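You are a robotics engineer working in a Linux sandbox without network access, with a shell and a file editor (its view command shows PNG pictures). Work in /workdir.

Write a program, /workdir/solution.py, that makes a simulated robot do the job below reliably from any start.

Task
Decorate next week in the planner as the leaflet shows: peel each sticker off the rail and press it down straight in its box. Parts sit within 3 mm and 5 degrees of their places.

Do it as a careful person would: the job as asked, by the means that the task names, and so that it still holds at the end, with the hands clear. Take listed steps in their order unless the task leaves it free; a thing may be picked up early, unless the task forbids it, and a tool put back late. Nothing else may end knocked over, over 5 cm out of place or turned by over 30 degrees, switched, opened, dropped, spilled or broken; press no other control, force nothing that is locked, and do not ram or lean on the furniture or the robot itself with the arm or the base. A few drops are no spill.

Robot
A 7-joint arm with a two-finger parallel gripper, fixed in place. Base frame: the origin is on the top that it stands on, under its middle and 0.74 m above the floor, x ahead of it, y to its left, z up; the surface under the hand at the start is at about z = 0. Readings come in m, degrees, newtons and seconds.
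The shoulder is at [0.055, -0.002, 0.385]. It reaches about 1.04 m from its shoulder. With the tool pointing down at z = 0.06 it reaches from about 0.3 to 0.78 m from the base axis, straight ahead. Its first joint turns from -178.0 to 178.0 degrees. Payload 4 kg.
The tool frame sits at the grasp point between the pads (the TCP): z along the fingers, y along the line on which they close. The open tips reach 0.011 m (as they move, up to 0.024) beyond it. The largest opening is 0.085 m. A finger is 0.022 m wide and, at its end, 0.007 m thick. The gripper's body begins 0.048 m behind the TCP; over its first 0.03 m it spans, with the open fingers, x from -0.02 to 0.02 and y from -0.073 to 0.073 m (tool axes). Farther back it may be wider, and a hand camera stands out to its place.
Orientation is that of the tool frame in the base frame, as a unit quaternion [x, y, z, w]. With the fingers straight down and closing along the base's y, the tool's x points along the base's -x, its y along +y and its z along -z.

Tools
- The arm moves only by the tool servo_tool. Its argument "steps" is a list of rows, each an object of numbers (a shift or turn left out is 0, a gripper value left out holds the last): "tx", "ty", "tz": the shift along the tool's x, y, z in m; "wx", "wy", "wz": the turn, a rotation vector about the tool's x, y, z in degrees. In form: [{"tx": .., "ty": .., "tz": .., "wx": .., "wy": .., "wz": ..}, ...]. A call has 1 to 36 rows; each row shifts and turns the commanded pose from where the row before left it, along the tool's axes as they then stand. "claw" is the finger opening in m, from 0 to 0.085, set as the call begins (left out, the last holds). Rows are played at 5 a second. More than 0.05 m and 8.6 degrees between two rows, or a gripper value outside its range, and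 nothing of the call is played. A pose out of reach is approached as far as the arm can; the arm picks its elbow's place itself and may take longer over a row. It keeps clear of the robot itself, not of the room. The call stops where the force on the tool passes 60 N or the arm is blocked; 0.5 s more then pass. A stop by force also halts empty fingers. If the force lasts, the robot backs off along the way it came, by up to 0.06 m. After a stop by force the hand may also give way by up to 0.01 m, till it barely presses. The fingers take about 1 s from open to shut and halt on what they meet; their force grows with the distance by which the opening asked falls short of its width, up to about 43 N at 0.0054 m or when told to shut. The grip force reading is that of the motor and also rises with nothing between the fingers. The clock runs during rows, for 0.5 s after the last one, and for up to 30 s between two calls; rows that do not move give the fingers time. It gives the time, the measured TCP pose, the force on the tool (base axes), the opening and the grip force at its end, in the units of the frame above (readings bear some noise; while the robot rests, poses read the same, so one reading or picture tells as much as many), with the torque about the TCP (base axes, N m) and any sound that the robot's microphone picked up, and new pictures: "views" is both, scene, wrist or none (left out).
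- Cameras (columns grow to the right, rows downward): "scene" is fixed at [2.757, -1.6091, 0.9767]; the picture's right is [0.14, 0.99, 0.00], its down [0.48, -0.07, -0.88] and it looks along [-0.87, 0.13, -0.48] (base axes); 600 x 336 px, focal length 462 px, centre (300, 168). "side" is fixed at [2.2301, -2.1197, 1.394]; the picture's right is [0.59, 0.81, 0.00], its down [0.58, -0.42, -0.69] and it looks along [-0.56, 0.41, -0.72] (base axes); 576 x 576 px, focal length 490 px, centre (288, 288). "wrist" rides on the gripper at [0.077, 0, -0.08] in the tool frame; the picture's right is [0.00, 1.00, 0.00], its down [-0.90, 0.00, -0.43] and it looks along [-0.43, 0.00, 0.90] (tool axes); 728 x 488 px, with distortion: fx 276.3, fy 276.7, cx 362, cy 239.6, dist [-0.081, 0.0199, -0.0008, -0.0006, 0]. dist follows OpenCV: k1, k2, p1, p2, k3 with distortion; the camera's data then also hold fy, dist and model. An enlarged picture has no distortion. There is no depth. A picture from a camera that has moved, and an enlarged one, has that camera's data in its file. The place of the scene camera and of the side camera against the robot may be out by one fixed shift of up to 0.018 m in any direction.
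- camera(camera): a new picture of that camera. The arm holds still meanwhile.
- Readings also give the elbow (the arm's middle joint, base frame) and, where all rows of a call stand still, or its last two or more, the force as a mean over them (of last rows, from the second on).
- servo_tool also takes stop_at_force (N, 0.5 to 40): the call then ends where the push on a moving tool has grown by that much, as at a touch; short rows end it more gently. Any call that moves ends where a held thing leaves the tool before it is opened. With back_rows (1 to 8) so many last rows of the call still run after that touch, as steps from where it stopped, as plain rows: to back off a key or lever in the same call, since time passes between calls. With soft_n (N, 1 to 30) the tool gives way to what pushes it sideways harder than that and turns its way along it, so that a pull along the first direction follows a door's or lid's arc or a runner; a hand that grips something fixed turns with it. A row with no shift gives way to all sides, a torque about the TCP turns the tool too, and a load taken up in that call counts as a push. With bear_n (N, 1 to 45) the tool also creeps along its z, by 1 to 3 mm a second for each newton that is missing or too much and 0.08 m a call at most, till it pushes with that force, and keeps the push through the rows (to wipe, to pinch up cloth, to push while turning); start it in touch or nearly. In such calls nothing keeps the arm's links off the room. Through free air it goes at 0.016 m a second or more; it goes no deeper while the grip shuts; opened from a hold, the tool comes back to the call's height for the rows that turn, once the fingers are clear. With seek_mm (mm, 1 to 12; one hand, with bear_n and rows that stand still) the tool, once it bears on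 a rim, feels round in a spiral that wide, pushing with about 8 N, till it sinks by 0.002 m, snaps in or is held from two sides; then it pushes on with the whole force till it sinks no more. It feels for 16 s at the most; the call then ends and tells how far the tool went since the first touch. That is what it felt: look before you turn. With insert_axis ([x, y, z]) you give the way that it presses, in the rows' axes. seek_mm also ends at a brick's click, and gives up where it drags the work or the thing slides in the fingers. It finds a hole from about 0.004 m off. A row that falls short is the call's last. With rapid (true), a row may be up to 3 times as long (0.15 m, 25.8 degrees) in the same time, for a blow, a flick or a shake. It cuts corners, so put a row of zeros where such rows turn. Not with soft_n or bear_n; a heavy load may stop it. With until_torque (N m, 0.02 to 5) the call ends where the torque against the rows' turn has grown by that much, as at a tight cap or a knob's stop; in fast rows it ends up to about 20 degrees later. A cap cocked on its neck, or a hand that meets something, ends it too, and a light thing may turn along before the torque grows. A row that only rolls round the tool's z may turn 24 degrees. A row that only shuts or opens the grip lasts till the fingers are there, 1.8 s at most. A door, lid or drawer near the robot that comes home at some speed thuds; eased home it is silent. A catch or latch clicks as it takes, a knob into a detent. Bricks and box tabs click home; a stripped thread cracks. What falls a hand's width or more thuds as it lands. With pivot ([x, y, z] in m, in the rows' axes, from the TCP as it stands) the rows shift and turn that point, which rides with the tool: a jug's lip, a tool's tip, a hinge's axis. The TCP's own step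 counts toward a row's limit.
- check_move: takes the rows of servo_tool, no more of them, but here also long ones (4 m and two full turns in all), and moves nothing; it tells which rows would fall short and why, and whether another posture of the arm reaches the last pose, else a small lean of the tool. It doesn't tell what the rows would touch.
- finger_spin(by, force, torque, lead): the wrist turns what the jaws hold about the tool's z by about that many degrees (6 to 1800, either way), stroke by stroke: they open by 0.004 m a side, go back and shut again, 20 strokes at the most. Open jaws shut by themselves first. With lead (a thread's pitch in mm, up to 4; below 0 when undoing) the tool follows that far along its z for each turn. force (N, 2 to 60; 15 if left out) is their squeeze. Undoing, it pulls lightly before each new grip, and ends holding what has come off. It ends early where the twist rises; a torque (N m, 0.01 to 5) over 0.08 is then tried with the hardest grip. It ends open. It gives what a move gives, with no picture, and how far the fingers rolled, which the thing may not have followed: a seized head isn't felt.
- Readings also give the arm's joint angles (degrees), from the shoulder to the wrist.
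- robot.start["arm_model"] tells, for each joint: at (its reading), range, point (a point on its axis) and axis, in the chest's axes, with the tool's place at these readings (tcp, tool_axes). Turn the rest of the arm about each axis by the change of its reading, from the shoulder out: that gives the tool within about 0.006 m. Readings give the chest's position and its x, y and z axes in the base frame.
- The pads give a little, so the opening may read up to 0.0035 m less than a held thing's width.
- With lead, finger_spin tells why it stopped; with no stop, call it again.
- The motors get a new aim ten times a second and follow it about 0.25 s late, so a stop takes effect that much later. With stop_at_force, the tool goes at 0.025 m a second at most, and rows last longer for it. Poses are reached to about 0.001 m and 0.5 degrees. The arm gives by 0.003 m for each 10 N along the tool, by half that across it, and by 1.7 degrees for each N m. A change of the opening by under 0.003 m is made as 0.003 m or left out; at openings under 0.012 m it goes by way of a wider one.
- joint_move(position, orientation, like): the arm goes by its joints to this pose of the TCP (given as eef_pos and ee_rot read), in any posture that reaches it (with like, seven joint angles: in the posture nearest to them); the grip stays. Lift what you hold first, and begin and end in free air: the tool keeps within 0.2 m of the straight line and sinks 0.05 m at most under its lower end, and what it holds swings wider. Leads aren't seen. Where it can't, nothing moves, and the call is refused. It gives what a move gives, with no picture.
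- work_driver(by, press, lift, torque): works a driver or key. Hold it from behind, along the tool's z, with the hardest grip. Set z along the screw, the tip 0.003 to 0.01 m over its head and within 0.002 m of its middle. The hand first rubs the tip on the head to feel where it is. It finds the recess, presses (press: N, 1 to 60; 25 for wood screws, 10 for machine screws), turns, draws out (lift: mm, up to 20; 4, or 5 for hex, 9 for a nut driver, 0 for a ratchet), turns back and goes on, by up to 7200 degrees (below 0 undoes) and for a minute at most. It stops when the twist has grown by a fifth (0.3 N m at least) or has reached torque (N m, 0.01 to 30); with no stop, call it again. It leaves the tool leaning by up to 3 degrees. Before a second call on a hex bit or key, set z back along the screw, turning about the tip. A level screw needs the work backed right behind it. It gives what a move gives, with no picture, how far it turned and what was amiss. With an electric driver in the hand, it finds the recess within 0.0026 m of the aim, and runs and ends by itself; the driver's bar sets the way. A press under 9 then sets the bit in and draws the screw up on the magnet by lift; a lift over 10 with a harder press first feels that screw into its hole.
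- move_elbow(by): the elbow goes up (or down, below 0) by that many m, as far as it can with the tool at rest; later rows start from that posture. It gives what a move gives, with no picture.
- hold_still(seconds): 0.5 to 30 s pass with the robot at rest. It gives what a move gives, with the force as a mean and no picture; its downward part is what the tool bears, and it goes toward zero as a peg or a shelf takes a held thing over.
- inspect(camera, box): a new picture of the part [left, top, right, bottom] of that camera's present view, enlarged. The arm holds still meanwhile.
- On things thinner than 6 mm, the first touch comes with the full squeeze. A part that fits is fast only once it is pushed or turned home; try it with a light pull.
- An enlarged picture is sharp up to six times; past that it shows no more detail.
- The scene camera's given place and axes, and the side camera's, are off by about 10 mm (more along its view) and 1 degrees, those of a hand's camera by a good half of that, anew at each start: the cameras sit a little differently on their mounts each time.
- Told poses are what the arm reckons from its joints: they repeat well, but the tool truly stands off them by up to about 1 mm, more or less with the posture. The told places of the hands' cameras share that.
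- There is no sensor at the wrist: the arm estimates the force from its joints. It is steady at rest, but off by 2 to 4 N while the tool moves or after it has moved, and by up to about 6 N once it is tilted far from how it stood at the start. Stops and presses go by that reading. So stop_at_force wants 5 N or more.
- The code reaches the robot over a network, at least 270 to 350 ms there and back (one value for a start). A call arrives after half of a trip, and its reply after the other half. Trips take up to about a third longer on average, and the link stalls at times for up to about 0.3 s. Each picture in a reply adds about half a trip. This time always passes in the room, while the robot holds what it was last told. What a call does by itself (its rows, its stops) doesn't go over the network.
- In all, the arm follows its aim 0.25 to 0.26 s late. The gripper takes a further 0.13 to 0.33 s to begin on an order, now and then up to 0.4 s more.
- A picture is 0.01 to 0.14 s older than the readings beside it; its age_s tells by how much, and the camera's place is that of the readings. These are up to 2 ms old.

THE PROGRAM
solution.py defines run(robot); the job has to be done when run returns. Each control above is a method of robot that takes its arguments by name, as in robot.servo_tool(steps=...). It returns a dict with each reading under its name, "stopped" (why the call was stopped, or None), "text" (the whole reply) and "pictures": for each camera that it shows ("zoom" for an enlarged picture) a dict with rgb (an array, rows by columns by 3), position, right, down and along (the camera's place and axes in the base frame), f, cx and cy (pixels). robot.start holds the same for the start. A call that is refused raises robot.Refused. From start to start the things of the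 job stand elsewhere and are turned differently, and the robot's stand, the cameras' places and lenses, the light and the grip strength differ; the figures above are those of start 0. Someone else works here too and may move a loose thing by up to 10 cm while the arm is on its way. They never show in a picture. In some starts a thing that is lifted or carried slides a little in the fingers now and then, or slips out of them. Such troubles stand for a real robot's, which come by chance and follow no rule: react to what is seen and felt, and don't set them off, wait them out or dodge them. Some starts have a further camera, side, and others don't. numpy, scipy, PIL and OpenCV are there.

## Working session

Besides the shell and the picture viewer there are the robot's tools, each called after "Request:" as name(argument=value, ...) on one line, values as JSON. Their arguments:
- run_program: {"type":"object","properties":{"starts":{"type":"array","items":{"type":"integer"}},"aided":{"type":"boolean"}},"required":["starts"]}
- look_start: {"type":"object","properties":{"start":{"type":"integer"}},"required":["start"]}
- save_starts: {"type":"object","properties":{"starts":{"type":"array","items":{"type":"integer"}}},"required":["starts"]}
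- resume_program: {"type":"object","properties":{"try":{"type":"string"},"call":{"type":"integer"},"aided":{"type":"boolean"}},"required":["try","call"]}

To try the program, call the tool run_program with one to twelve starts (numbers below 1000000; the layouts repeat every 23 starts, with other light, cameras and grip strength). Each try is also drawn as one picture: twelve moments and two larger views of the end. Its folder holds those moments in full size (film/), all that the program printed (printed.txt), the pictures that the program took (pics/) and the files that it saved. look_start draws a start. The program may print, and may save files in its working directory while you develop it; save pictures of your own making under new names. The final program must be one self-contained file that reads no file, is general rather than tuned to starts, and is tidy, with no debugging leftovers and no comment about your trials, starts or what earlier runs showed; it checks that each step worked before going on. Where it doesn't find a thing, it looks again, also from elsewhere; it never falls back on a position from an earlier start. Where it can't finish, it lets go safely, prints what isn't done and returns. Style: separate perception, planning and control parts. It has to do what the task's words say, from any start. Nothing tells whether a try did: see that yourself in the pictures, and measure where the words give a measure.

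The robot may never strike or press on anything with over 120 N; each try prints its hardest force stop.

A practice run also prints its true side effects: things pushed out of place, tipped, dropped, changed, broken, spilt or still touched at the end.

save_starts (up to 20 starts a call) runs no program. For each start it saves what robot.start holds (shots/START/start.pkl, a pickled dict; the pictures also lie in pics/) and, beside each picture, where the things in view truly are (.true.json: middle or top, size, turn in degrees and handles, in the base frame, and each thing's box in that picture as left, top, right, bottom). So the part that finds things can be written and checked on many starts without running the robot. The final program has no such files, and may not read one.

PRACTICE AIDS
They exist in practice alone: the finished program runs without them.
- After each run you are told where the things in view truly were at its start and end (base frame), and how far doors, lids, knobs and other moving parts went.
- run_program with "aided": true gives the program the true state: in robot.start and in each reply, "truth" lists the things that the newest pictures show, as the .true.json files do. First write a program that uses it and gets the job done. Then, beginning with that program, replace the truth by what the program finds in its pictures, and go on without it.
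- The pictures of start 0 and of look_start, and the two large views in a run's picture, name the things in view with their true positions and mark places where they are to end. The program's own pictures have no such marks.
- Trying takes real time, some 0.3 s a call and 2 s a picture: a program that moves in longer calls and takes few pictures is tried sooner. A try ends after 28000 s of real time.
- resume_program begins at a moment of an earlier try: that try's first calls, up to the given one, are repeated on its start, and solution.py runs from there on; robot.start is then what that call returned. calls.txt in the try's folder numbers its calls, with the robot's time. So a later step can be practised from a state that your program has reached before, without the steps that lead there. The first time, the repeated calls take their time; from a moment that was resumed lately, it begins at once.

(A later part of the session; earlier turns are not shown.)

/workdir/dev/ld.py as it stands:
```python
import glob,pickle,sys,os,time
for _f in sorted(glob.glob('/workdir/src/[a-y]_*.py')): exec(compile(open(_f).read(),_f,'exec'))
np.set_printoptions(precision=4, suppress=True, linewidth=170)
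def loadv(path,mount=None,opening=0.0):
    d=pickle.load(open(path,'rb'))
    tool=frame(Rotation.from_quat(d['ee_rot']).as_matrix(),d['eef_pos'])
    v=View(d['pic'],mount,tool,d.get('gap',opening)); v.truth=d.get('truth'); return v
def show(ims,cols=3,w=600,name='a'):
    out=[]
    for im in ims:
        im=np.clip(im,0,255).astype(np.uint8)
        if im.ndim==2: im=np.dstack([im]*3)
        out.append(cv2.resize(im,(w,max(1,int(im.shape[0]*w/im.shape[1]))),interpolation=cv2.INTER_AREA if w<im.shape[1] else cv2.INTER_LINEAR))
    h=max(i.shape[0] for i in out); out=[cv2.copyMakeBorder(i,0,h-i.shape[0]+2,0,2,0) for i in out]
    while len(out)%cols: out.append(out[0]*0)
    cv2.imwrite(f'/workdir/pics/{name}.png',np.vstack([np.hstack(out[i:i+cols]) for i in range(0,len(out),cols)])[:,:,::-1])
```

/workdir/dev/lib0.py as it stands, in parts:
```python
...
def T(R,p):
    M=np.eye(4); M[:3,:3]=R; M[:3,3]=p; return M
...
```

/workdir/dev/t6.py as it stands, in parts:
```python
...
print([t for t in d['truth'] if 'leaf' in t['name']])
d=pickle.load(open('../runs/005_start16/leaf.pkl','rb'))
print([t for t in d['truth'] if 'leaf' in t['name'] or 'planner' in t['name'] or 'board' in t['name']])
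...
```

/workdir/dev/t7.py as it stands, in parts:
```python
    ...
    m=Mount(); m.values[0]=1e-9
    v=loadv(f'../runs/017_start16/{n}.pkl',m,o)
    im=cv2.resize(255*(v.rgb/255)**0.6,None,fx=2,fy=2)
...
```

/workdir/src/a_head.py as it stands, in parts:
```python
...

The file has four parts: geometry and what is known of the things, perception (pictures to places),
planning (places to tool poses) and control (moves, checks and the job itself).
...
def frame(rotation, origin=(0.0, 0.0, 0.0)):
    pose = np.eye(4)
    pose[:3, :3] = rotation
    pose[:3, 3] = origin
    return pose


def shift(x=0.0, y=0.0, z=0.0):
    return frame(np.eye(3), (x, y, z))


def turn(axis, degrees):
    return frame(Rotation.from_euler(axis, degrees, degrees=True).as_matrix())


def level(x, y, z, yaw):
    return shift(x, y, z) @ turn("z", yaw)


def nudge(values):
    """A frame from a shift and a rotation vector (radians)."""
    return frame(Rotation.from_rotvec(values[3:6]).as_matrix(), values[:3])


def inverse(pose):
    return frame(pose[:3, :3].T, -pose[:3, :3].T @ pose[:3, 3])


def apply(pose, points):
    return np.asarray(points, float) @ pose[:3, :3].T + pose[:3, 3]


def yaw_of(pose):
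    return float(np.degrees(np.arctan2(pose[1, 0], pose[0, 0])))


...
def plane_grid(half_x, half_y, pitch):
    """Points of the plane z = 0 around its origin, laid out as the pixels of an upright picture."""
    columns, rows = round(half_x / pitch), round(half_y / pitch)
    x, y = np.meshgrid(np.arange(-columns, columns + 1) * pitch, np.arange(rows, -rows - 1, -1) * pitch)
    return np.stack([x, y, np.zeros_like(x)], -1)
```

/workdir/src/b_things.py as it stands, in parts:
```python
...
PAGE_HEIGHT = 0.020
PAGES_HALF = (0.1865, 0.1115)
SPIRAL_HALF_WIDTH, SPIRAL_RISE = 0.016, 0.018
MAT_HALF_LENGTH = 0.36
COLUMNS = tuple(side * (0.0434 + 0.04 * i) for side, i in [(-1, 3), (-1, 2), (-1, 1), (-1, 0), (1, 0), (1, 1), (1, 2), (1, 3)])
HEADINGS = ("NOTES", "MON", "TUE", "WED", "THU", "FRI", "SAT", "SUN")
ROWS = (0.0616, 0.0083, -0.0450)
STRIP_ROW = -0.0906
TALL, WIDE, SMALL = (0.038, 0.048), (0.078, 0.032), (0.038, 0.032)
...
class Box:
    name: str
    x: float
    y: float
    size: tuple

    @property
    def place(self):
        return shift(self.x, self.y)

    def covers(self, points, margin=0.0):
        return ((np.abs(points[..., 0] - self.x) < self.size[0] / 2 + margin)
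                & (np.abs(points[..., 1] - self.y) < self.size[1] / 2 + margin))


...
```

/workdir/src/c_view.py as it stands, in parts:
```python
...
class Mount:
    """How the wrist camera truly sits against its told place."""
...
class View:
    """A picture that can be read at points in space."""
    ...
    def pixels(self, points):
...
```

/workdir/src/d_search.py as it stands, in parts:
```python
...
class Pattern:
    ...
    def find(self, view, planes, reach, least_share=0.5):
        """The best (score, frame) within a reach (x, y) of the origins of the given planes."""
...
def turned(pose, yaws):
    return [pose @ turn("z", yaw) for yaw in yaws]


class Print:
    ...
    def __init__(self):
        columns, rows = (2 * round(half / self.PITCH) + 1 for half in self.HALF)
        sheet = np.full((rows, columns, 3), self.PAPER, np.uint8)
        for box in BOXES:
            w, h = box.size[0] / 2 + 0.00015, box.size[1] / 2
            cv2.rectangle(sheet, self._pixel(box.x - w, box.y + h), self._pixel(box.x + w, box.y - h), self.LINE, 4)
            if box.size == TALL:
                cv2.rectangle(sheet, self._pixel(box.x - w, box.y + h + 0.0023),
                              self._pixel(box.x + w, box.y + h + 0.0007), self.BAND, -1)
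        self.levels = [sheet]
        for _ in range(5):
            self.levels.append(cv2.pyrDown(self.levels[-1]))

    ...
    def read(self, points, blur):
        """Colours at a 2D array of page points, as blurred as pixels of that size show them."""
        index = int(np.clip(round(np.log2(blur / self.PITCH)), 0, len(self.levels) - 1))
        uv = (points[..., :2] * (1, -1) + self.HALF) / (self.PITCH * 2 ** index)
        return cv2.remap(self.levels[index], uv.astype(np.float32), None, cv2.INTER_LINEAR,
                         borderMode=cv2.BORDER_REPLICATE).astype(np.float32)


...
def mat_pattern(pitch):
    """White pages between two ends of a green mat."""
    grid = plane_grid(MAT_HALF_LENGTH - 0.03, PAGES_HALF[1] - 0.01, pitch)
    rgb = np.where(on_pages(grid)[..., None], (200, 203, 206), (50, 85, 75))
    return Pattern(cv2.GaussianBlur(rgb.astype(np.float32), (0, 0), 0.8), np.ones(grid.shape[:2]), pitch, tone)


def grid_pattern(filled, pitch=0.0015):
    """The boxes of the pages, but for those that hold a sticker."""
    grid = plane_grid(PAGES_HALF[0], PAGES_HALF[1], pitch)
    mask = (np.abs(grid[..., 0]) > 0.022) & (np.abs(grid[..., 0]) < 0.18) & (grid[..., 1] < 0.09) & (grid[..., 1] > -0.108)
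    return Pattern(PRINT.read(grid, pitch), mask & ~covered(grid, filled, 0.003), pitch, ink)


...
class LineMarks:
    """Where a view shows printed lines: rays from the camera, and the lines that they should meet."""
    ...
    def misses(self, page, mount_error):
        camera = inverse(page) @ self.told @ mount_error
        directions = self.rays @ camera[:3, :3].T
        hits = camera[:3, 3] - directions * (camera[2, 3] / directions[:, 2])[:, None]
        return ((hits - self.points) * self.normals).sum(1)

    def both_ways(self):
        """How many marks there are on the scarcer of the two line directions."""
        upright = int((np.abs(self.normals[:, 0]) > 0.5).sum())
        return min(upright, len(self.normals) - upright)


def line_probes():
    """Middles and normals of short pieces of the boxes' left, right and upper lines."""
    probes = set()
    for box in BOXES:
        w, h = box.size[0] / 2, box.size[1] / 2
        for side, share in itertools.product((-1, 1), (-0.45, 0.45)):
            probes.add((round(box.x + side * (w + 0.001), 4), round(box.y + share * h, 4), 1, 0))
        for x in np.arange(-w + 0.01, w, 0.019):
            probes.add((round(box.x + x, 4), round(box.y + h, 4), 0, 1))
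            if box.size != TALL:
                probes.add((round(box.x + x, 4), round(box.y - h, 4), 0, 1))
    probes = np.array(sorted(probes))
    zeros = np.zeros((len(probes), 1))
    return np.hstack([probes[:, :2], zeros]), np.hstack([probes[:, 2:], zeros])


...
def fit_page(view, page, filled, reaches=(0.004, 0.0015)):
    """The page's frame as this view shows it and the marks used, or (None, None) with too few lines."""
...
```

```bash
cd /workdir/dev; cat > truths.py <<'E'
import json
def start_truth(s):
    tr={}
    import glob
    for f in glob.glob(f'/workdir/shots/{s}/pics/*.true.json'):
        j=json.load(open(f)); j=j if isinstance(j,list) else j['things']
        for t in j: tr[t['name']]=t
    return tr
def planner_truth(tr):
    if 'open weekly planner' in tr:
        t=tr['open weekly planner']; return level(*t['centre'][:2],0.02,t['yaw'])
    if 'sticker board' in tr:
        t=tr['sticker board']; return level(*t['centre'][:2],0.02,t['yaw'])@shift(0,-0.042,0)
    SX=dict(blue=-0.316,yellow=-0.255,green=-0.0926,black=-0.0316,teal=0.0294,red=0.0904,pink=0.2528,brown=0.3138)
    for n,t in tr.items():
        if n.split()[0] in SX: return level(*t['centre'][:2],0.02,t['yaw'])@shift(-SX[n.split()[0]],-0.164,0)
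E
cat > t8.py <<'E'
exec(open('ld.py').read()); exec(open('truths.py').read())
for s in map(int,sys.argv[1:]):
    st=pickle.load(open(f'../shots/{s}/start.pkl','rb'))
    Pt=planner_truth(start_truth(s))
    if Pt is None: Pt=planner_truth(start_truth(s%23))
    out=[]
    for c,p in st['pictures'].items():
        tool=frame(Rotation.from_quat(st['ee_rot']).as_matrix(),st['eef_pos'])
        v=View(p,None,tool if c=='wrist' else None,0.085)
        t0=time.time()
        sc,P=mat_pattern(0.012).find(v,turned(shift(0,0,PAGE_HEIGHT),range(0,180,6)),(0.85,0.85),0.4)
        out.append('%s %.2f d=%4.0f a=%3.0f'%(c,sc,1000*np.linalg.norm(P[:2,3]-Pt[:2,3]),(yaw_of(P)-yaw_of(Pt)+90)%180-90))
    print(s,np.round(Pt[:2,3],2),round(yaw_of(Pt)),np.round(st['eef_pos'],2),' | '.join(out))
E
python t8.py $(seq 0 23)
```

```text
0 [ 0.52 -0.4 ] 0 [ 0.27 -0.48  0.29] scene 0.86 d= 120 a=  0 | wrist 0.91 d=   7 a=  0 | side 0.93 d=  33 a=  0
1 [0.53 0.4 ] -180 [0.42 0.34 0.27] scene 0.95 d=   6 a=  0 | wrist 0.88 d=  12 a=  0 | side 0.89 d=  12 a=  0
2 [0.33 0.4 ] 45 [0.47 0.27 0.36] scene 0.51 d=1266 a=-81 | wrist 0.86 d=  14 a= -3 | side 0.93 d=   7 a=  3
3 [0.53 0.4 ] -180 [0.36 0.39 0.31] scene 0.94 d=  30 a=  0 | wrist 0.94 d=   6 a=  0 | side 0.94 d=  32 a=  0
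4 [0.69 0.12] 45 [0.25 0.48 0.27] scene 0.95 d=  15 a=  3 | wrist 0.61 d= 641 a=-21 | side 0.90 d=  40 a= -3
5 [ 0.52 -0.35] 0 [ 0.52 -0.12  0.29] scene 0.95 d=  28 a=  0 | wrist 0.71 d=  16 a=  0 | side 0.93 d=   9 a=  0
6 [ 0.42 -0.4 ] 0 [ 0.49 -0.24  0.31] scene 0.95 d=  13 a=  0 | wrist 0.80 d=  13 a=  0 | side 0.92 d=  30 a=  0
7 [0.53 0.4 ] -180 [0.52 0.16 0.31] scene 0.91 d=  37 a=  0 | wrist 0.72 d=   6 a=  0 | side 0.91 d=  35 a=  0
8 [0.53 0.4 ] -180 [0.45 0.09 0.35] scene 0.90 d=  70 a=  0 | wrist 0.84 d=   6 a=  0 | side 0.81 d=  15 a=  0
9 [0.53 0.4 ] -180 [0.31 0.4  0.34] scene 0.93 d=  48 a=  0 | wrist 0.92 d=  18 a=  0 | side 0.94 d=   6 a=  0
10 [ 0.52 -0.35] 0 [0.54 0.06 0.28] scene 0.89 d=  78 a=  0 | wrist 0.70 d=  28 a=  6 | side 0.92 d=  47 a=  0
11 [ 0.47 -0.4 ] 0 [ 0.45 -0.15  0.36] scene 0.79 d= 159 a=  0 | wrist 0.81 d=   6 a=  0 | side 0.94 d=  48 a=  0
12 [ 0.57 -0.35] 0 [ 0.32 -0.32  0.28] scene 0.96 d=  33 a=  0 | wrist 0.94 d=   7 a=  0 | side 0.95 d=   7 a=  0
13 [ 0.57 -0.35] 0 [ 0.52 -0.16  0.26] scene 0.75 d= 166 a=  0 | wrist 0.77 d=  17 a=  0 | side 0.93 d=  30 a=  0
14 [ 0.66 -0.09] 135 [ 0.5  -0.21  0.36] scene 0.96 d=  13 a= -3 | wrist 0.93 d=  10 a= -3 | side 0.89 d=  24 a=  3
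15 [0.53 0.4 ] -180 [ 0.54 -0.08  0.3 ] scene 0.95 d=  79 a=  0 | wrist 0.65 d=  37 a= -6 | side 0.89 d=  61 a=  0
16 [0.52 0.05] 0 [0.37 0.35 0.26] scene 0.87 d=  46 a=  0 | wrist 0.80 d=   4 a=  0 | side 0.93 d=  60 a=  0
17 [0.69 0.12] 45 [0.5  0.11 0.3 ] scene 0.72 d= 253 a=  3 | wrist 0.87 d=  12 a=  3 | side 0.94 d=  10 a= -3
18 [0.33 0.4 ] 45 [-0.09  0.47  0.27] scene 0.91 d=  64 a=  3 | wrist 0.55 d= 548 a= 87 | side 0.93 d=  36 a= -3
19 [0.45 0.52] 90 [0.45 0.19 0.28] scene 0.80 d= 127 a=  0 | wrist 0.85 d=   6 a=  0 | side 0.93 d=  18 a=  0
20 [ 0.52 -0.35] 0 [ 0.45 -0.27  0.36] scene 0.91 d=  11 a=  0 | wrist 0.92 d=  16 a=  0 | side 0.92 d=  26 a=  0
21 [ 0.52 -0.35] 0 [ 0.46 -0.26  0.36] scene 0.75 d=  32 a=  0 | wrist 0.87 d=   9 a=  0 | side 0.89 d=  82 a=  0
22 [ 0.66 -0.09] 135 [ 0.49 -0.24  0.36] scene 0.85 d= 122 a=  3 | wrist 0.93 d=  13 a= -3 | side 0.93 d=  56 a=  3
23 [ 0.52 -0.4 ] 0 [ 0.41 -0.3   0.27] scene 0.80 d=  31 a=  6 | wrist 0.84 d=  24 a=  0 | side 0.94 d=  10 a=  0
```

```bash
cd /workdir/dev; cat > t9.py <<'E'
exec(open('ld.py').read())
Pt=level(0.52,0.048,0.02,0)
m=Mount()
marks=[];views=[]
for n in ['v%d'%i for i in range(10)]+['z%d'%i for i in range(10)]:
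    v=loadv(f'../runs/017_start16/{n}.pkl',m)
    t0=time.time()
    sc,P=mat_pattern(0.008).find(v,turned(shift(0.5,0,PAGE_HEIGHT),range(0,180,4)),(0.5,0.5),0.4)
    g=grid_pattern([])
    s1,P1=g.find(v,turned(P,np.arange(-5,5.1,1)),(0.05,0.05),0.25)
    s2,P2=g.find(v,turned(P,180+np.arange(-5,5.1,1)),(0.05,0.05),0.25)
    P3=P1 if s1>s2 else P2
    t1=time.time()
    P4,mk=fit_page(v,P3,[])
    print(n,'mat %.2f grid %.2f %.2f'%(sc,max(s1,s2),min(s1,s2)),np.round((P3[:2,3]-Pt[:2,3])*1000,1),round(yaw_of(P3)),end=' ')
    if P4 is not None:
        print('fit',np.round((P4[:3,3]-Pt[:3,3])*1000,2),'%.2f'%yaw_of(P4),len(mk.points),mk.both_ways(),'rms %.3f'%(1000*np.std(mk.misses(P4,m.error))),'t %.2f %.2f'%(t1-t0,time.time()-t1))
        marks.append(mk);views.append(v)
    else: print('none')
pickle.dump([(k.told,k.rays,k.points,k.normals,k.spread) for k in marks],open('marks.pkl','wb'))
E
python t9.py
```

```text
v0 mat 0.77 grid 0.81 0.43 [-0.5  1.5] 0 fit [0.07 1.68 0.59] -0.05 45 18 rms 0.045 t 0.81 0.07
v1 mat 0.83 grid 0.94 0.61 [0.5 0. ] 0 fit [ 1.25  0.23 -0.79] 0.01 115 49 rms 0.454 t 0.83 0.07
v2 mat 0.84 grid 0.94 0.62 [2. 0.] 0 fit [ 1.9   0.51 -0.11] -0.15 111 47 rms 0.451 t 0.80 0.08
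v3 mat 0.78 grid 0.84 0.54 [1.2 1.1] 0 fit [2.85 1.92 0.45] -0.04 62 26 rms 0.380 t 0.81 0.06
v4 mat 0.71 grid 0.87 0.51 [ 0.5 -0.5] 0 fit [ 0.76 -0.59  0.32] -0.11 76 30 rms 0.288 t 0.80 0.06
v5 mat 0.88 grid 0.94 0.65 [0.5 0. ] 0 fit [ 0.76 -0.38  0.25] -0.20 112 48 rms 0.415 t 0.82 0.08
v6 mat 0.92 grid 0.95 0.62 [0.5 0. ] 0 fit [0.71 0.45 0.62] -0.10 119 50 rms 0.511 t 0.81 0.07
v7 mat 0.42 grid 0.12 0.08 [284.7 386.9] 88 none
v8 mat 0.47 grid 0.75 0.48 [0.  2.5] 0 fit [-0.38  2.15  0.53] -0.19 32 12 rms 0.251 t 0.78 0.05
v9 mat 0.52 grid 0.71 0.45 [1.8 1. ] 0 fit [3.34 2.06 1.05] 0.07 31 13 rms 0.220 t 0.73 0.05
z0 mat 0.43 grid 0.21 0.17 [38.4 83.3] 11 none
z1 mat 0.66 grid 0.78 0.54 [0.8 0.3] 0 fit [ 1.56  0.26 -1.29] 0.05 57 27 rms 0.369 t 0.75 0.05
z2 mat 0.65 grid 0.77 0.60 [2.1 0.1] 0 fit [ 1.66  0.61 -0.73] -0.19 56 27 rms 0.361 t 0.71 0.05
z3 mat 0.17 grid 0.16 0.10 [ 17.2 116. ] -19 none
z4 mat 0.42 grid 0.26 0.16 [  46.6 -125.4] 91 none
z5 mat 0.81 grid 0.87 0.56 [ 0.5 -0.5] 0 fit [ 0.81 -0.63  0.23] -0.23 96 40 rms 0.432 t 0.72 0.06
z6 mat 0.86 grid 0.91 0.65 [1.2 1.1] 0 fit [1.07 0.24 0.62] -0.02 89 27 rms 0.322 t 0.72 0.07
z7 mat 0.29 grid 0.18 0.14 [376.9 416.2] -95 none
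z8 mat 0.14 grid 0.23 0.15 [-267.4  317.3] 165 none
z9 mat 0.20 grid 0.14 0.07 [ -0.7 178.4] 163 none
```

```bash
cd /workdir/dev; cat > t10.py <<'E'
exec(open('ld.py').read())
Pt=level(0.52,0.048,0.02,0)
marks=[LineMarks(*a) for a in pickle.load(open('marks.pkl','rb'))]
# free: mount(6), gap, sx, sy, y0, strip ; per view small pose errors with priors
def warp(k,g):
    p=k.points.copy()
    p[:,0]=np.sign(p[:,0])*((np.abs(p[:,0])-0.1034)*(1+g[1])+0.1034+g[0])
    st=p[:,1]<-0.072
    p[:,1]=p[:,1]*(1+g[2])+g[3]+st*g[4]
    return LineMarks(k.told,k.rays,p,k.normals,k.spread)
def f(x):
    r=[]
    for i,k in enumerate(marks):
        e=x[11+6*i:17+6*i]
        r.append(warp(k,x[6:11]).misses(Pt@nudge(e),nudge(x[:6]))/k.spread)
        r.append(e/([0.0005]*3+[0.001]*3))
    r.append(x[:6]/([0.005]*3+[0.01]*3))
    return np.concatenate(r)
s=least_squares(f,np.zeros(11+6*len(marks)),x_scale=0.001,loss='soft_l1')
cov=np.linalg.inv(s.jac.T@s.jac); sd=np.sqrt(np.diag(cov))
print('mount',s.x[:6]*1000,sd[:6]*1000);print('geom',s.x[6:11]*1000,sd[6:11]*1000)
for i,k in enumerate(marks):
    e=s.x[11+6*i:17+6*i]; print(np.round(e*1000,2),'rms %.3f'%(1000*np.std(warp(k,s.x[6:11]).misses(Pt@nudge(e),nudge(s.x[:6])))))
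i=1;k=marks[i];e=s.x[11+6*i:17+6*i];m=warp(k,s.x[6:11]).misses(Pt@nudge(e),nudge(s.x[:6]))
for ax in (0,1):
    sel=k.normals[:,ax]>0.5
    for u in np.unique(k.points[sel,ax]): print('%.1f:%.2f'%(u*1000,1000*m[sel&(k.points[:,ax]==u)].mean()),end=' ')
    print()
E
python t10.py
```

```text
mount [-2.0068  1.5531 -1.9235  3.3519  2.9069 -0.9799] [0.1926 0.3385 0.3242 0.5271 0.4353 0.313 ]
geom [ 0.2852 11.2379 12.3671  0.1279  0.0417] [0.1206 1.2013 1.2007 0.3176 0.0477]
[ 0.17 -0.3  -0.27 -0.13 -0.11  0.12] rms 0.045
[ 0.17 -0.19  0.08 -0.26 -0.34  0.47] rms 0.081
[ 0.07 -0.14  0.09  0.21 -0.4  -0.38] rms 0.083
[ 0.01  0.04 -0.01  0.43  0.51 -0.25] rms 0.073
[ 0.05  0.25 -0.2  -0.28  0.05  0.1 ] rms 0.043
[ 0.04  0.26  0.23  0.03 -0.07  0.04] rms 0.061
[-0.12  0.51  0.31  0.29  0.41 -0.12] rms 0.267
[-0.1  -0.02 -0.01 -0.01  0.1   0.72] rms 0.050
[ 0.07 -0.03 -0.11  0.02 -0.01 -0.39] rms 0.033
[ 0.31 -0.35 -0.08 -0.4   0.02  0.04] rms 0.034
[ 0.02 -0.24  0.01 -0.16 -0.14 -0.12] rms 0.028
[ 0.12 -0.01 -0.07 -0.17  0.11 -0.01] rms 0.046
[ 0.02  0.32  0.09 -0.73  0.03  0.24] rms 0.068
-143.4:0.04 -103.4:0.01 -63.4:-0.05 -23.4:-0.00 23.4:0.02 63.4:0.02 103.4:-0.03 143.4:-0.02 
-106.6:-0.17 -74.6:0.07 -21.0:0.02 32.3:0.01 85.6:0.00 
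```

```bash
cd /workdir/src && python - <<'E'
s=open('b_things.py').read()
s=s.replace("COLUMNS = tuple(side * (0.0434 + 0.04 * i) for side, i in [(-1, 3), (-1, 2), (-1, 1), (-1, 0), (1, 0), (1, 1), (1, 2), (1, 3)])",
"COLUMNS = (-0.1645, -0.1240, -0.0835, -0.0430, 0.0430, 0.0835, 0.1240, 0.1645)")
s=s.replace("ROWS = (0.0616, 0.0083, -0.0450)","ROWS = (0.0625, 0.0085, -0.0455)").replace("STRIP_ROW = -0.0906","STRIP_ROW = -0.0915")
s=s.replace("PAGES_HALF = (0.1865, 0.1115)","PAGES_HALF = (0.187, 0.1125)")
open('b_things.py','w').write(s)
s=open('d_search.py').read()
s=s.replace("w, h = box.size[0] / 2 + 0.00015, box.size[1] / 2\n","w, h = box.outline\n")
s=s.replace("""        w, h = box.size[0] / 2, box.size[1] / 2
        for side""","""        w, h = box.outline
        for side""").replace("side * (w + 0.001), 4)","side * (w + 0.00085), 5)").replace("np.arange(-w + 0.01, w, 0.019)","np.arange(-w + 0.01, w, 0.0195)")
open('d_search.py','w').write(s)
s=open('b_things.py').read()
s=s.replace('''    def covers(self''','''    @property
    def outline(self):
        """Half the width and height of the printed outline."""
        return self.size[0] / 2 + (0.00065 if self.size == WIDE else 0.0004), self.size[1] / 2 + 0.0003

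    def covers(self''')
open('b_things.py','w').write(s)
E
cd ../dev; python t9.py | cut -c1-120; python t10.py
```

```text
v0 mat 0.77 grid 0.80 0.45 [1.  1.5] 0 fit [ 0.4   1.06 -2.11] -0.07 45 18 rms 0.055 t 0.89 0.05
v1 mat 0.83 grid 0.90 0.61 [0.5 0. ] 0 fit [ 1.68  0.62 -2.42] -0.04 114 48 rms 0.094 t 0.80 0.07
v2 mat 0.84 grid 0.93 0.62 [2. 0.] 0 fit [ 1.5   0.85 -1.75] -0.09 112 48 rms 0.099 t 0.81 0.06
v3 mat 0.78 grid 0.86 0.56 [2.7 1.1] 0 fit [ 1.33  1.02 -1.61] -0.07 66 29 rms 0.080 t 0.80 0.05
v4 mat 0.71 grid 0.83 0.51 [ 0.5 -0.5] 0 fit [ 0.99 -0.7  -2.15] -0.08 77 31 rms 0.060 t 0.80 0.06
v5 mat 0.88 grid 0.93 0.66 [ 0.5 -1.5] 0 fit [ 1.1  -0.13 -1.87] -0.08 112 48 rms 0.082 t 0.83 0.07
v6 mat 0.92 grid 0.97 0.62 [0.5 0. ] 0 fit [ 0.8   0.96 -1.91] -0.05 117 49 rms 0.270 t 0.81 0.07
v7 mat 0.42 grid 0.10 0.08 [286.2 386.8] 88 none
v8 mat 0.47 grid 0.75 0.48 [0. 1.] 0 fit [ 1.21  0.68 -1.98] -0.01 32 12 rms 0.046 t 0.79 0.04
v9 mat 0.52 grid 0.73 0.46 [1.8 1. ] 0 fit [ 1.45  0.66 -1.17] -0.10 30 13 rms 0.048 t 0.77 0.05
z0 mat 0.43 grid 0.21 0.16 [39.9 83.6] 11 none
z1 mat 0.66 grid 0.75 0.56 [2.3 0.3] 0 fit [ 1.84  0.51 -2.59] -0.06 57 27 rms 0.027 t 0.74 0.04
z2 mat 0.65 grid 0.75 0.61 [0.6 0.1] 0 fit [ 1.42  0.83 -1.97] -0.07 59 29 rms 0.026 t 0.78 0.05
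z3 mat 0.17 grid 0.15 0.10 [ 18.6 115.5] -19 none
z4 mat 0.42 grid 0.26 0.18 [  46.6 -125.4] 91 none
z5 mat 0.81 grid 0.87 0.58 [ 0.5 -0.5] 0 fit [ 1.18 -0.41 -2.11] -0.07 96 40 rms 0.047 t 0.80 0.07
z6 mat 0.86 grid 0.90 0.65 [ 1.2 -0.4] 0 fit [ 0.97  0.75 -1.98] -0.03 91 29 rms 0.075 t 0.78 0.07
z7 mat 0.29 grid 0.19 0.13 [376.9 416.2] -95 none
z8 mat 0.14 grid 0.25 0.13 [-260.1  315.3] 165 none
z9 mat 0.20 grid 0.15 0.08 [ -0.7 178.4] 163 none
mount [-2.0505  1.4486 -1.9493  2.9888  3.0708 -0.9678] [0.1929 0.3373 0.3232 0.5201 0.4387 0.312 ]
geom [-0.0773 -0.9188 -0.9454  0.0849 -0.2363] [0.1195 1.1798 1.1785 0.3173 0.047 ]
[ 0.17 -0.31 -0.29  0.07 -0.1   0.06] rms 0.037
[ 0.16 -0.17  0.07 -0.13 -0.42  0.48] rms 0.061
[ 0.05 -0.12  0.08  0.14 -0.64 -0.48] rms 0.075
[ 0.03  0.07  0.03  0.28  0.45 -0.22] rms 0.070
[ 0.04  0.26 -0.26  0.05  0.08  0.05] rms 0.037
[0.03 0.23 0.2  0.16 0.04 0.07] rms 0.043
[-0.11  0.46  0.29  0.29  0.42 -0.1 ] rms 0.256
[-0.09 -0.01  0.05 -0.13  0.13  0.55] rms 0.053
[ 0.03 -0.01 -0.12 -0.07 -0.06 -0.27] rms 0.042
[ 0.29 -0.34 -0.06 -0.43 -0.07  0.05] rms 0.032
[ 0.01 -0.22 -0.01 -0.13 -0.25 -0.12] rms 0.029
[ 0.12 -0.04 -0.1   0.06  0.28  0.07] rms 0.037
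[ 0.06  0.25  0.13 -0.55  0.05  0.28] rms 0.058
-144.2:0.04 -103.8:0.02 -63.2:-0.06 -22.8:0.01 22.8:0.00 63.2:0.02 103.8:-0.05 144.2:0.02 
-107.8:-0.06 -75.2:0.01 -21.2:0.01 32.8:0.01 86.8:0.01 
```

```bash
cd /workdir/src; sed -i 's/STRIP_ROW = -0.0915/STRIP_ROW = -0.0917/' b_things.py; cd ../dev; cat > t11.py <<'E'
exec(open('ld.py').read())
m=Mount(); m.values[:]=np.array([-2.05,1.45,-1.95,3,3.07,-0.97])/1000
v=loadv('../runs/017_start16/v7.pkl',m)
L0=level(0.4,0.465,0,-12)
g=grid_pattern([])
best=[]
for lean in range(56,90,3):
    sc,P=g.find(v,[L0@shift(0,dy,0.13)@turn('x',lean) for dy in np.arange(-0.1,0.06,0.005)],(0.02,0.03),0.4)
    print(lean,'%.2f'%sc,(inverse(L0)@P)[:3,3]); best.append((sc,lean,P))
sc,lean,P=max(best,key=lambda t:t[0])
ims=[v.read(apply(P,plane_grid(0.24,0.17,0.0005)))[0]]
v2=loadv('../runs/005_start16/leaf.pkl',m,0.085); ims.append(v2.read(apply(P,plane_grid(0.24,0.17,0.0005)))[0])
v6=loadv('../runs/017_start16/v6.pkl',m)
ims.append(v6.read(apply(shift(0.1,0.03,0.1),plane_grid(0.24,0.17,0.0005)))[0])
show(ims,2,961)
E
python t11.py
```

```text
56 0.20 [ 0.006  -0.0441  0.1387]
59 0.21 [ 0.003  -0.0377  0.1339]
62 0.22 [ 0.003  -0.0379  0.134 ]
65 0.21 [ 0.003  -0.0381  0.1341]
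68 0.20 [ 0.003  -0.0383  0.1342]
71 0.19 [ 0.003  -0.0385  0.1343]
74 0.19 [ 0.006  -0.0471  0.1401]
77 0.19 [ 0.006  -0.0476  0.1402]
80 0.19 [ 0.006  -0.0569  0.1477]
83 0.19 [ 0.015  -0.0669  0.1553]
86 0.20 [ 0.0195 -0.0729  0.1599]
89 0.21 [-0.0075  0.0502  0.139 ]
```

View /workdir/pics/a.png

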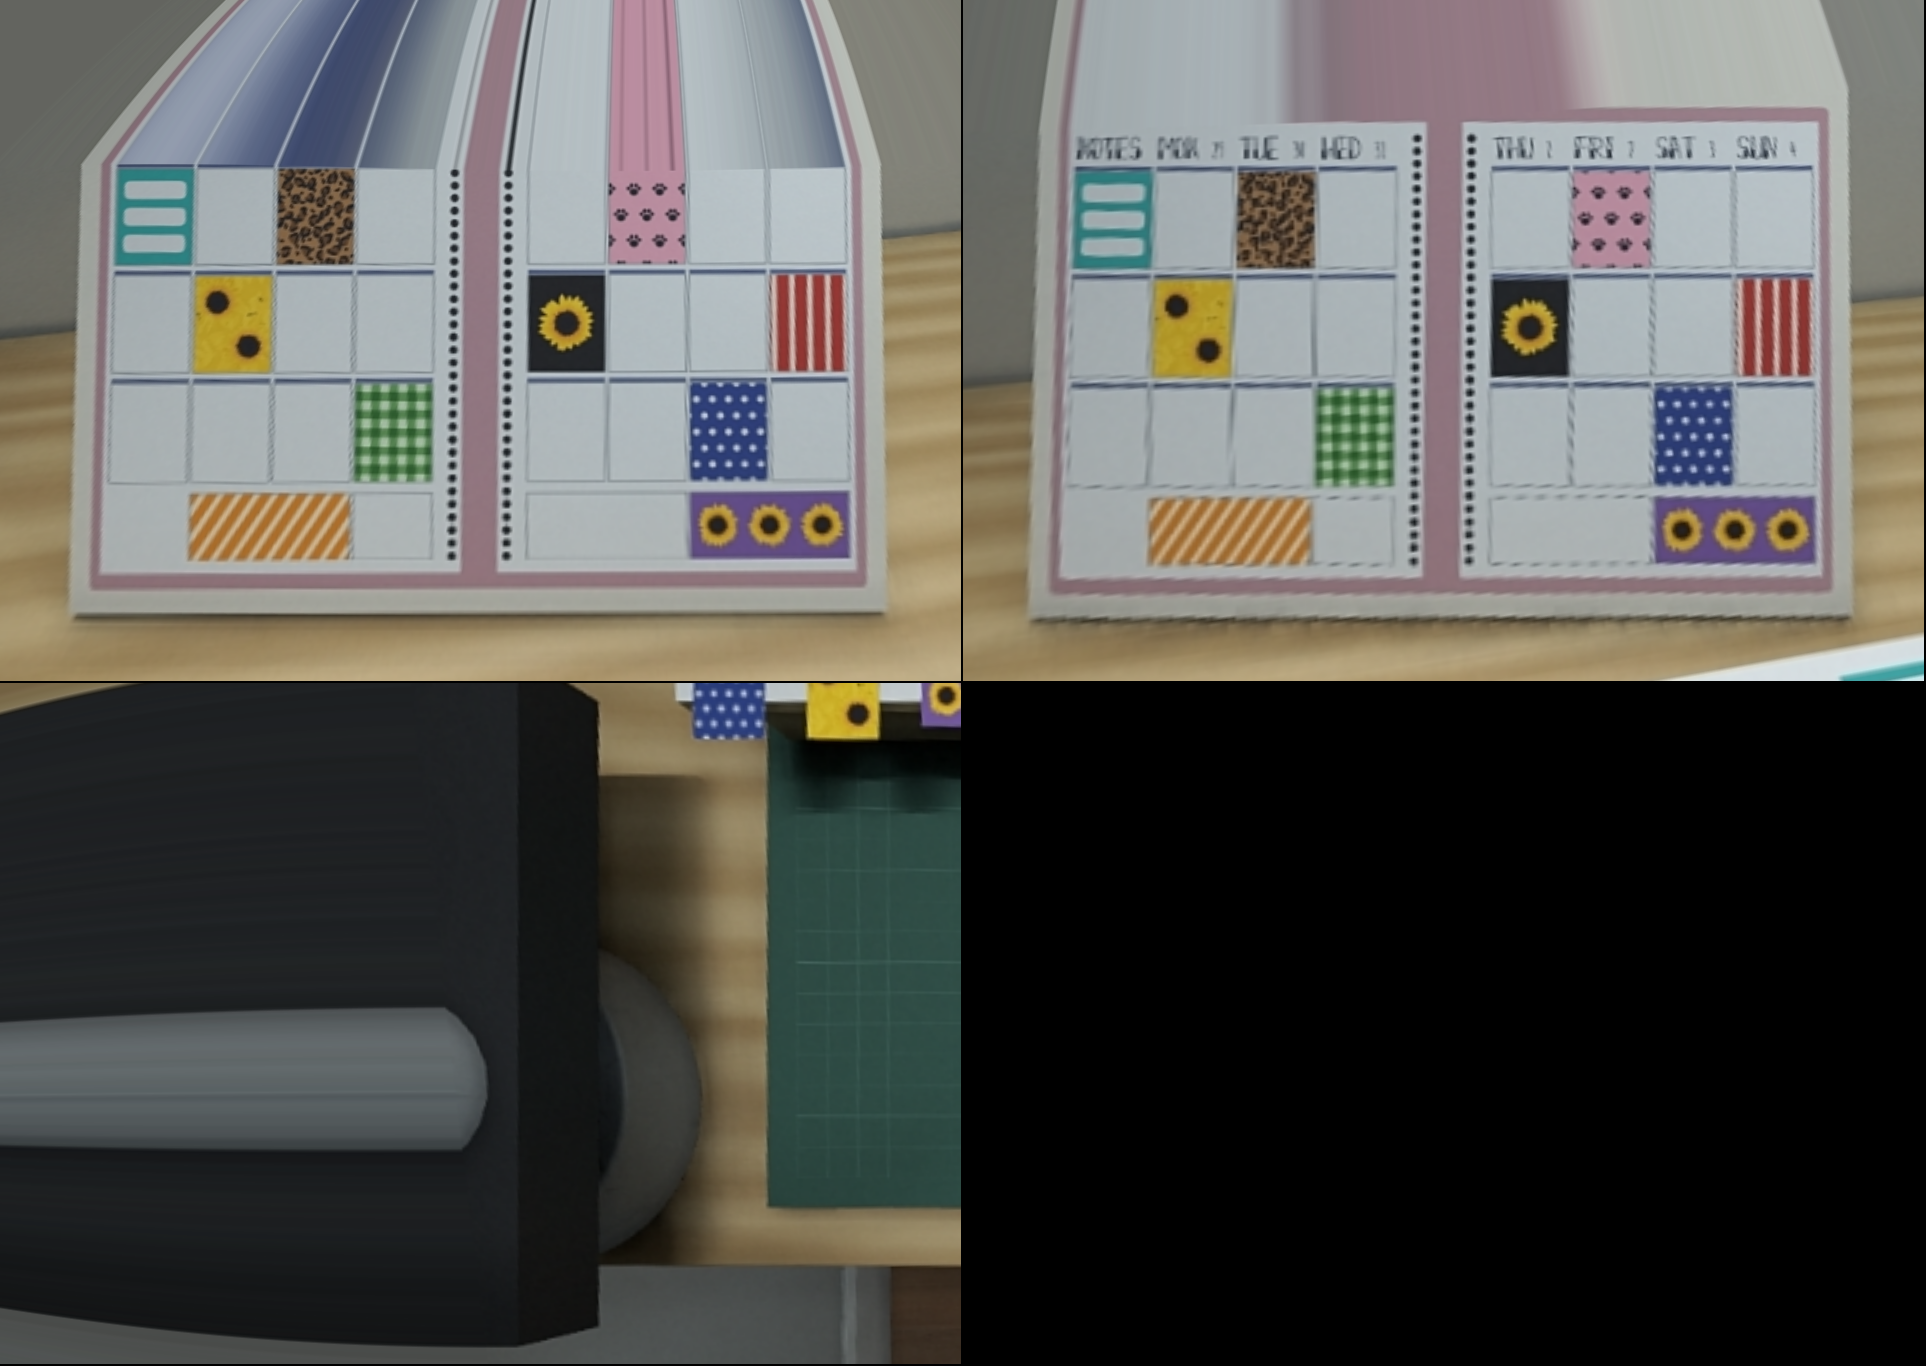

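```bash
cd /workdir/dev; cat > t12.py <<'E'
exec(open('ld.py').read())
m=Mount(); m.values[:]=np.array([-2.05,1.45,-1.95,3,3.07,-0.97])/1000
v6=loadv('../runs/017_start16/v6.pkl',m);v7=loadv('../runs/017_start16/v7.pkl',m);vl=loadv('../runs/005_start16/leaf.pkl',m,0.085);vz=loadv('../runs/005_start16/leafz.pkl',m,0.085)
def tri(obs,x0):
    s=least_squares(lambda X:np.concatenate([v.pixels(X)-uv for v,uv in obs]),x0); return s.x,np.abs(s.fun).max()
print(tri([(v6,(46,64)),(vl,(100,228))],[0.1,0.1,0.1]),tri([(v6,(74,80)),(vl,(116,243))],[0.1,0.1,0.1]))
# leaflet: direct alignment with lean, place and scale
L0=level(0.4,0.465,0,-12)
P0=L0@shift(0.003,-0.0379,0.134)@turn('x',62)
def pt(u,v,off): return apply(P0,[((u-off)-480)*0.0005,(340-v)*0.0005,0])
obs=[(v7,0,[((191,493),(-0.143,-0.0757)),((349,559),(-0.0645,-0.1077)),((691,492),(0.105,-0.0757)),((849,558),(0.1835,-0.1077)),((772,275),(0.1455,0.0325)),((194,373),(-0.143,-0.0155)),((529,372),(0.024,-0.0155))]),
     (vl,963,[((1076,171),(-0.1835,0.0865)),((1150,564),(-0.143,-0.1077)),((1815,564),(0.1835,-0.1077)),((1574,171),(0.0645,0.0865)),((1812,377),(0.1835,-0.0155))])]
def f(x):
    P=L0@shift(*x[:3])@turn('x',x[3]); r=[]
    for v,off,l in obs:
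        for uv,xy in l: r.append(v.pixels(apply(P,[xy[0]*x[4],xy[1]*x[4],0]))-v.pixels(pt(*uv,off)))
    return np.concatenate(r)
s=least_squares(f,[0,-0.04,0.13,60,1],x_scale=[.01,.01,.01,1,.01]); print(s.x,np.abs(s.fun).max())
x=s.x;P=L0@shift(*x[:3])@turn('x',x[3])
ims=[v.read(apply(P,plane_grid(0.24,0.19,0.0005)*x[4]))[0] for v in (vl,vz)]
st=pickle.load(open('../shots/1/start.pkl','rb'))
ims.append(st['pictures']['scene']['rgb'][40:240,30:280]); ims.append(pickle.load(open('../shots/5/start.pkl','rb'))['pictures']['scene']['rgb'][40:240,0:250])
show(ims,2,961)
E
python t12.py
```

```text
(array([0.1763, 0.1811, 0.1417]), np.float64(2.0016255137885537)) (array([0.1259, 0.2112, 0.0734]), np.float64(0.15034400861247832))
[ 0.0004 -0.0287  0.1263 60.5865  1.0374] 0.8320697149330272
```

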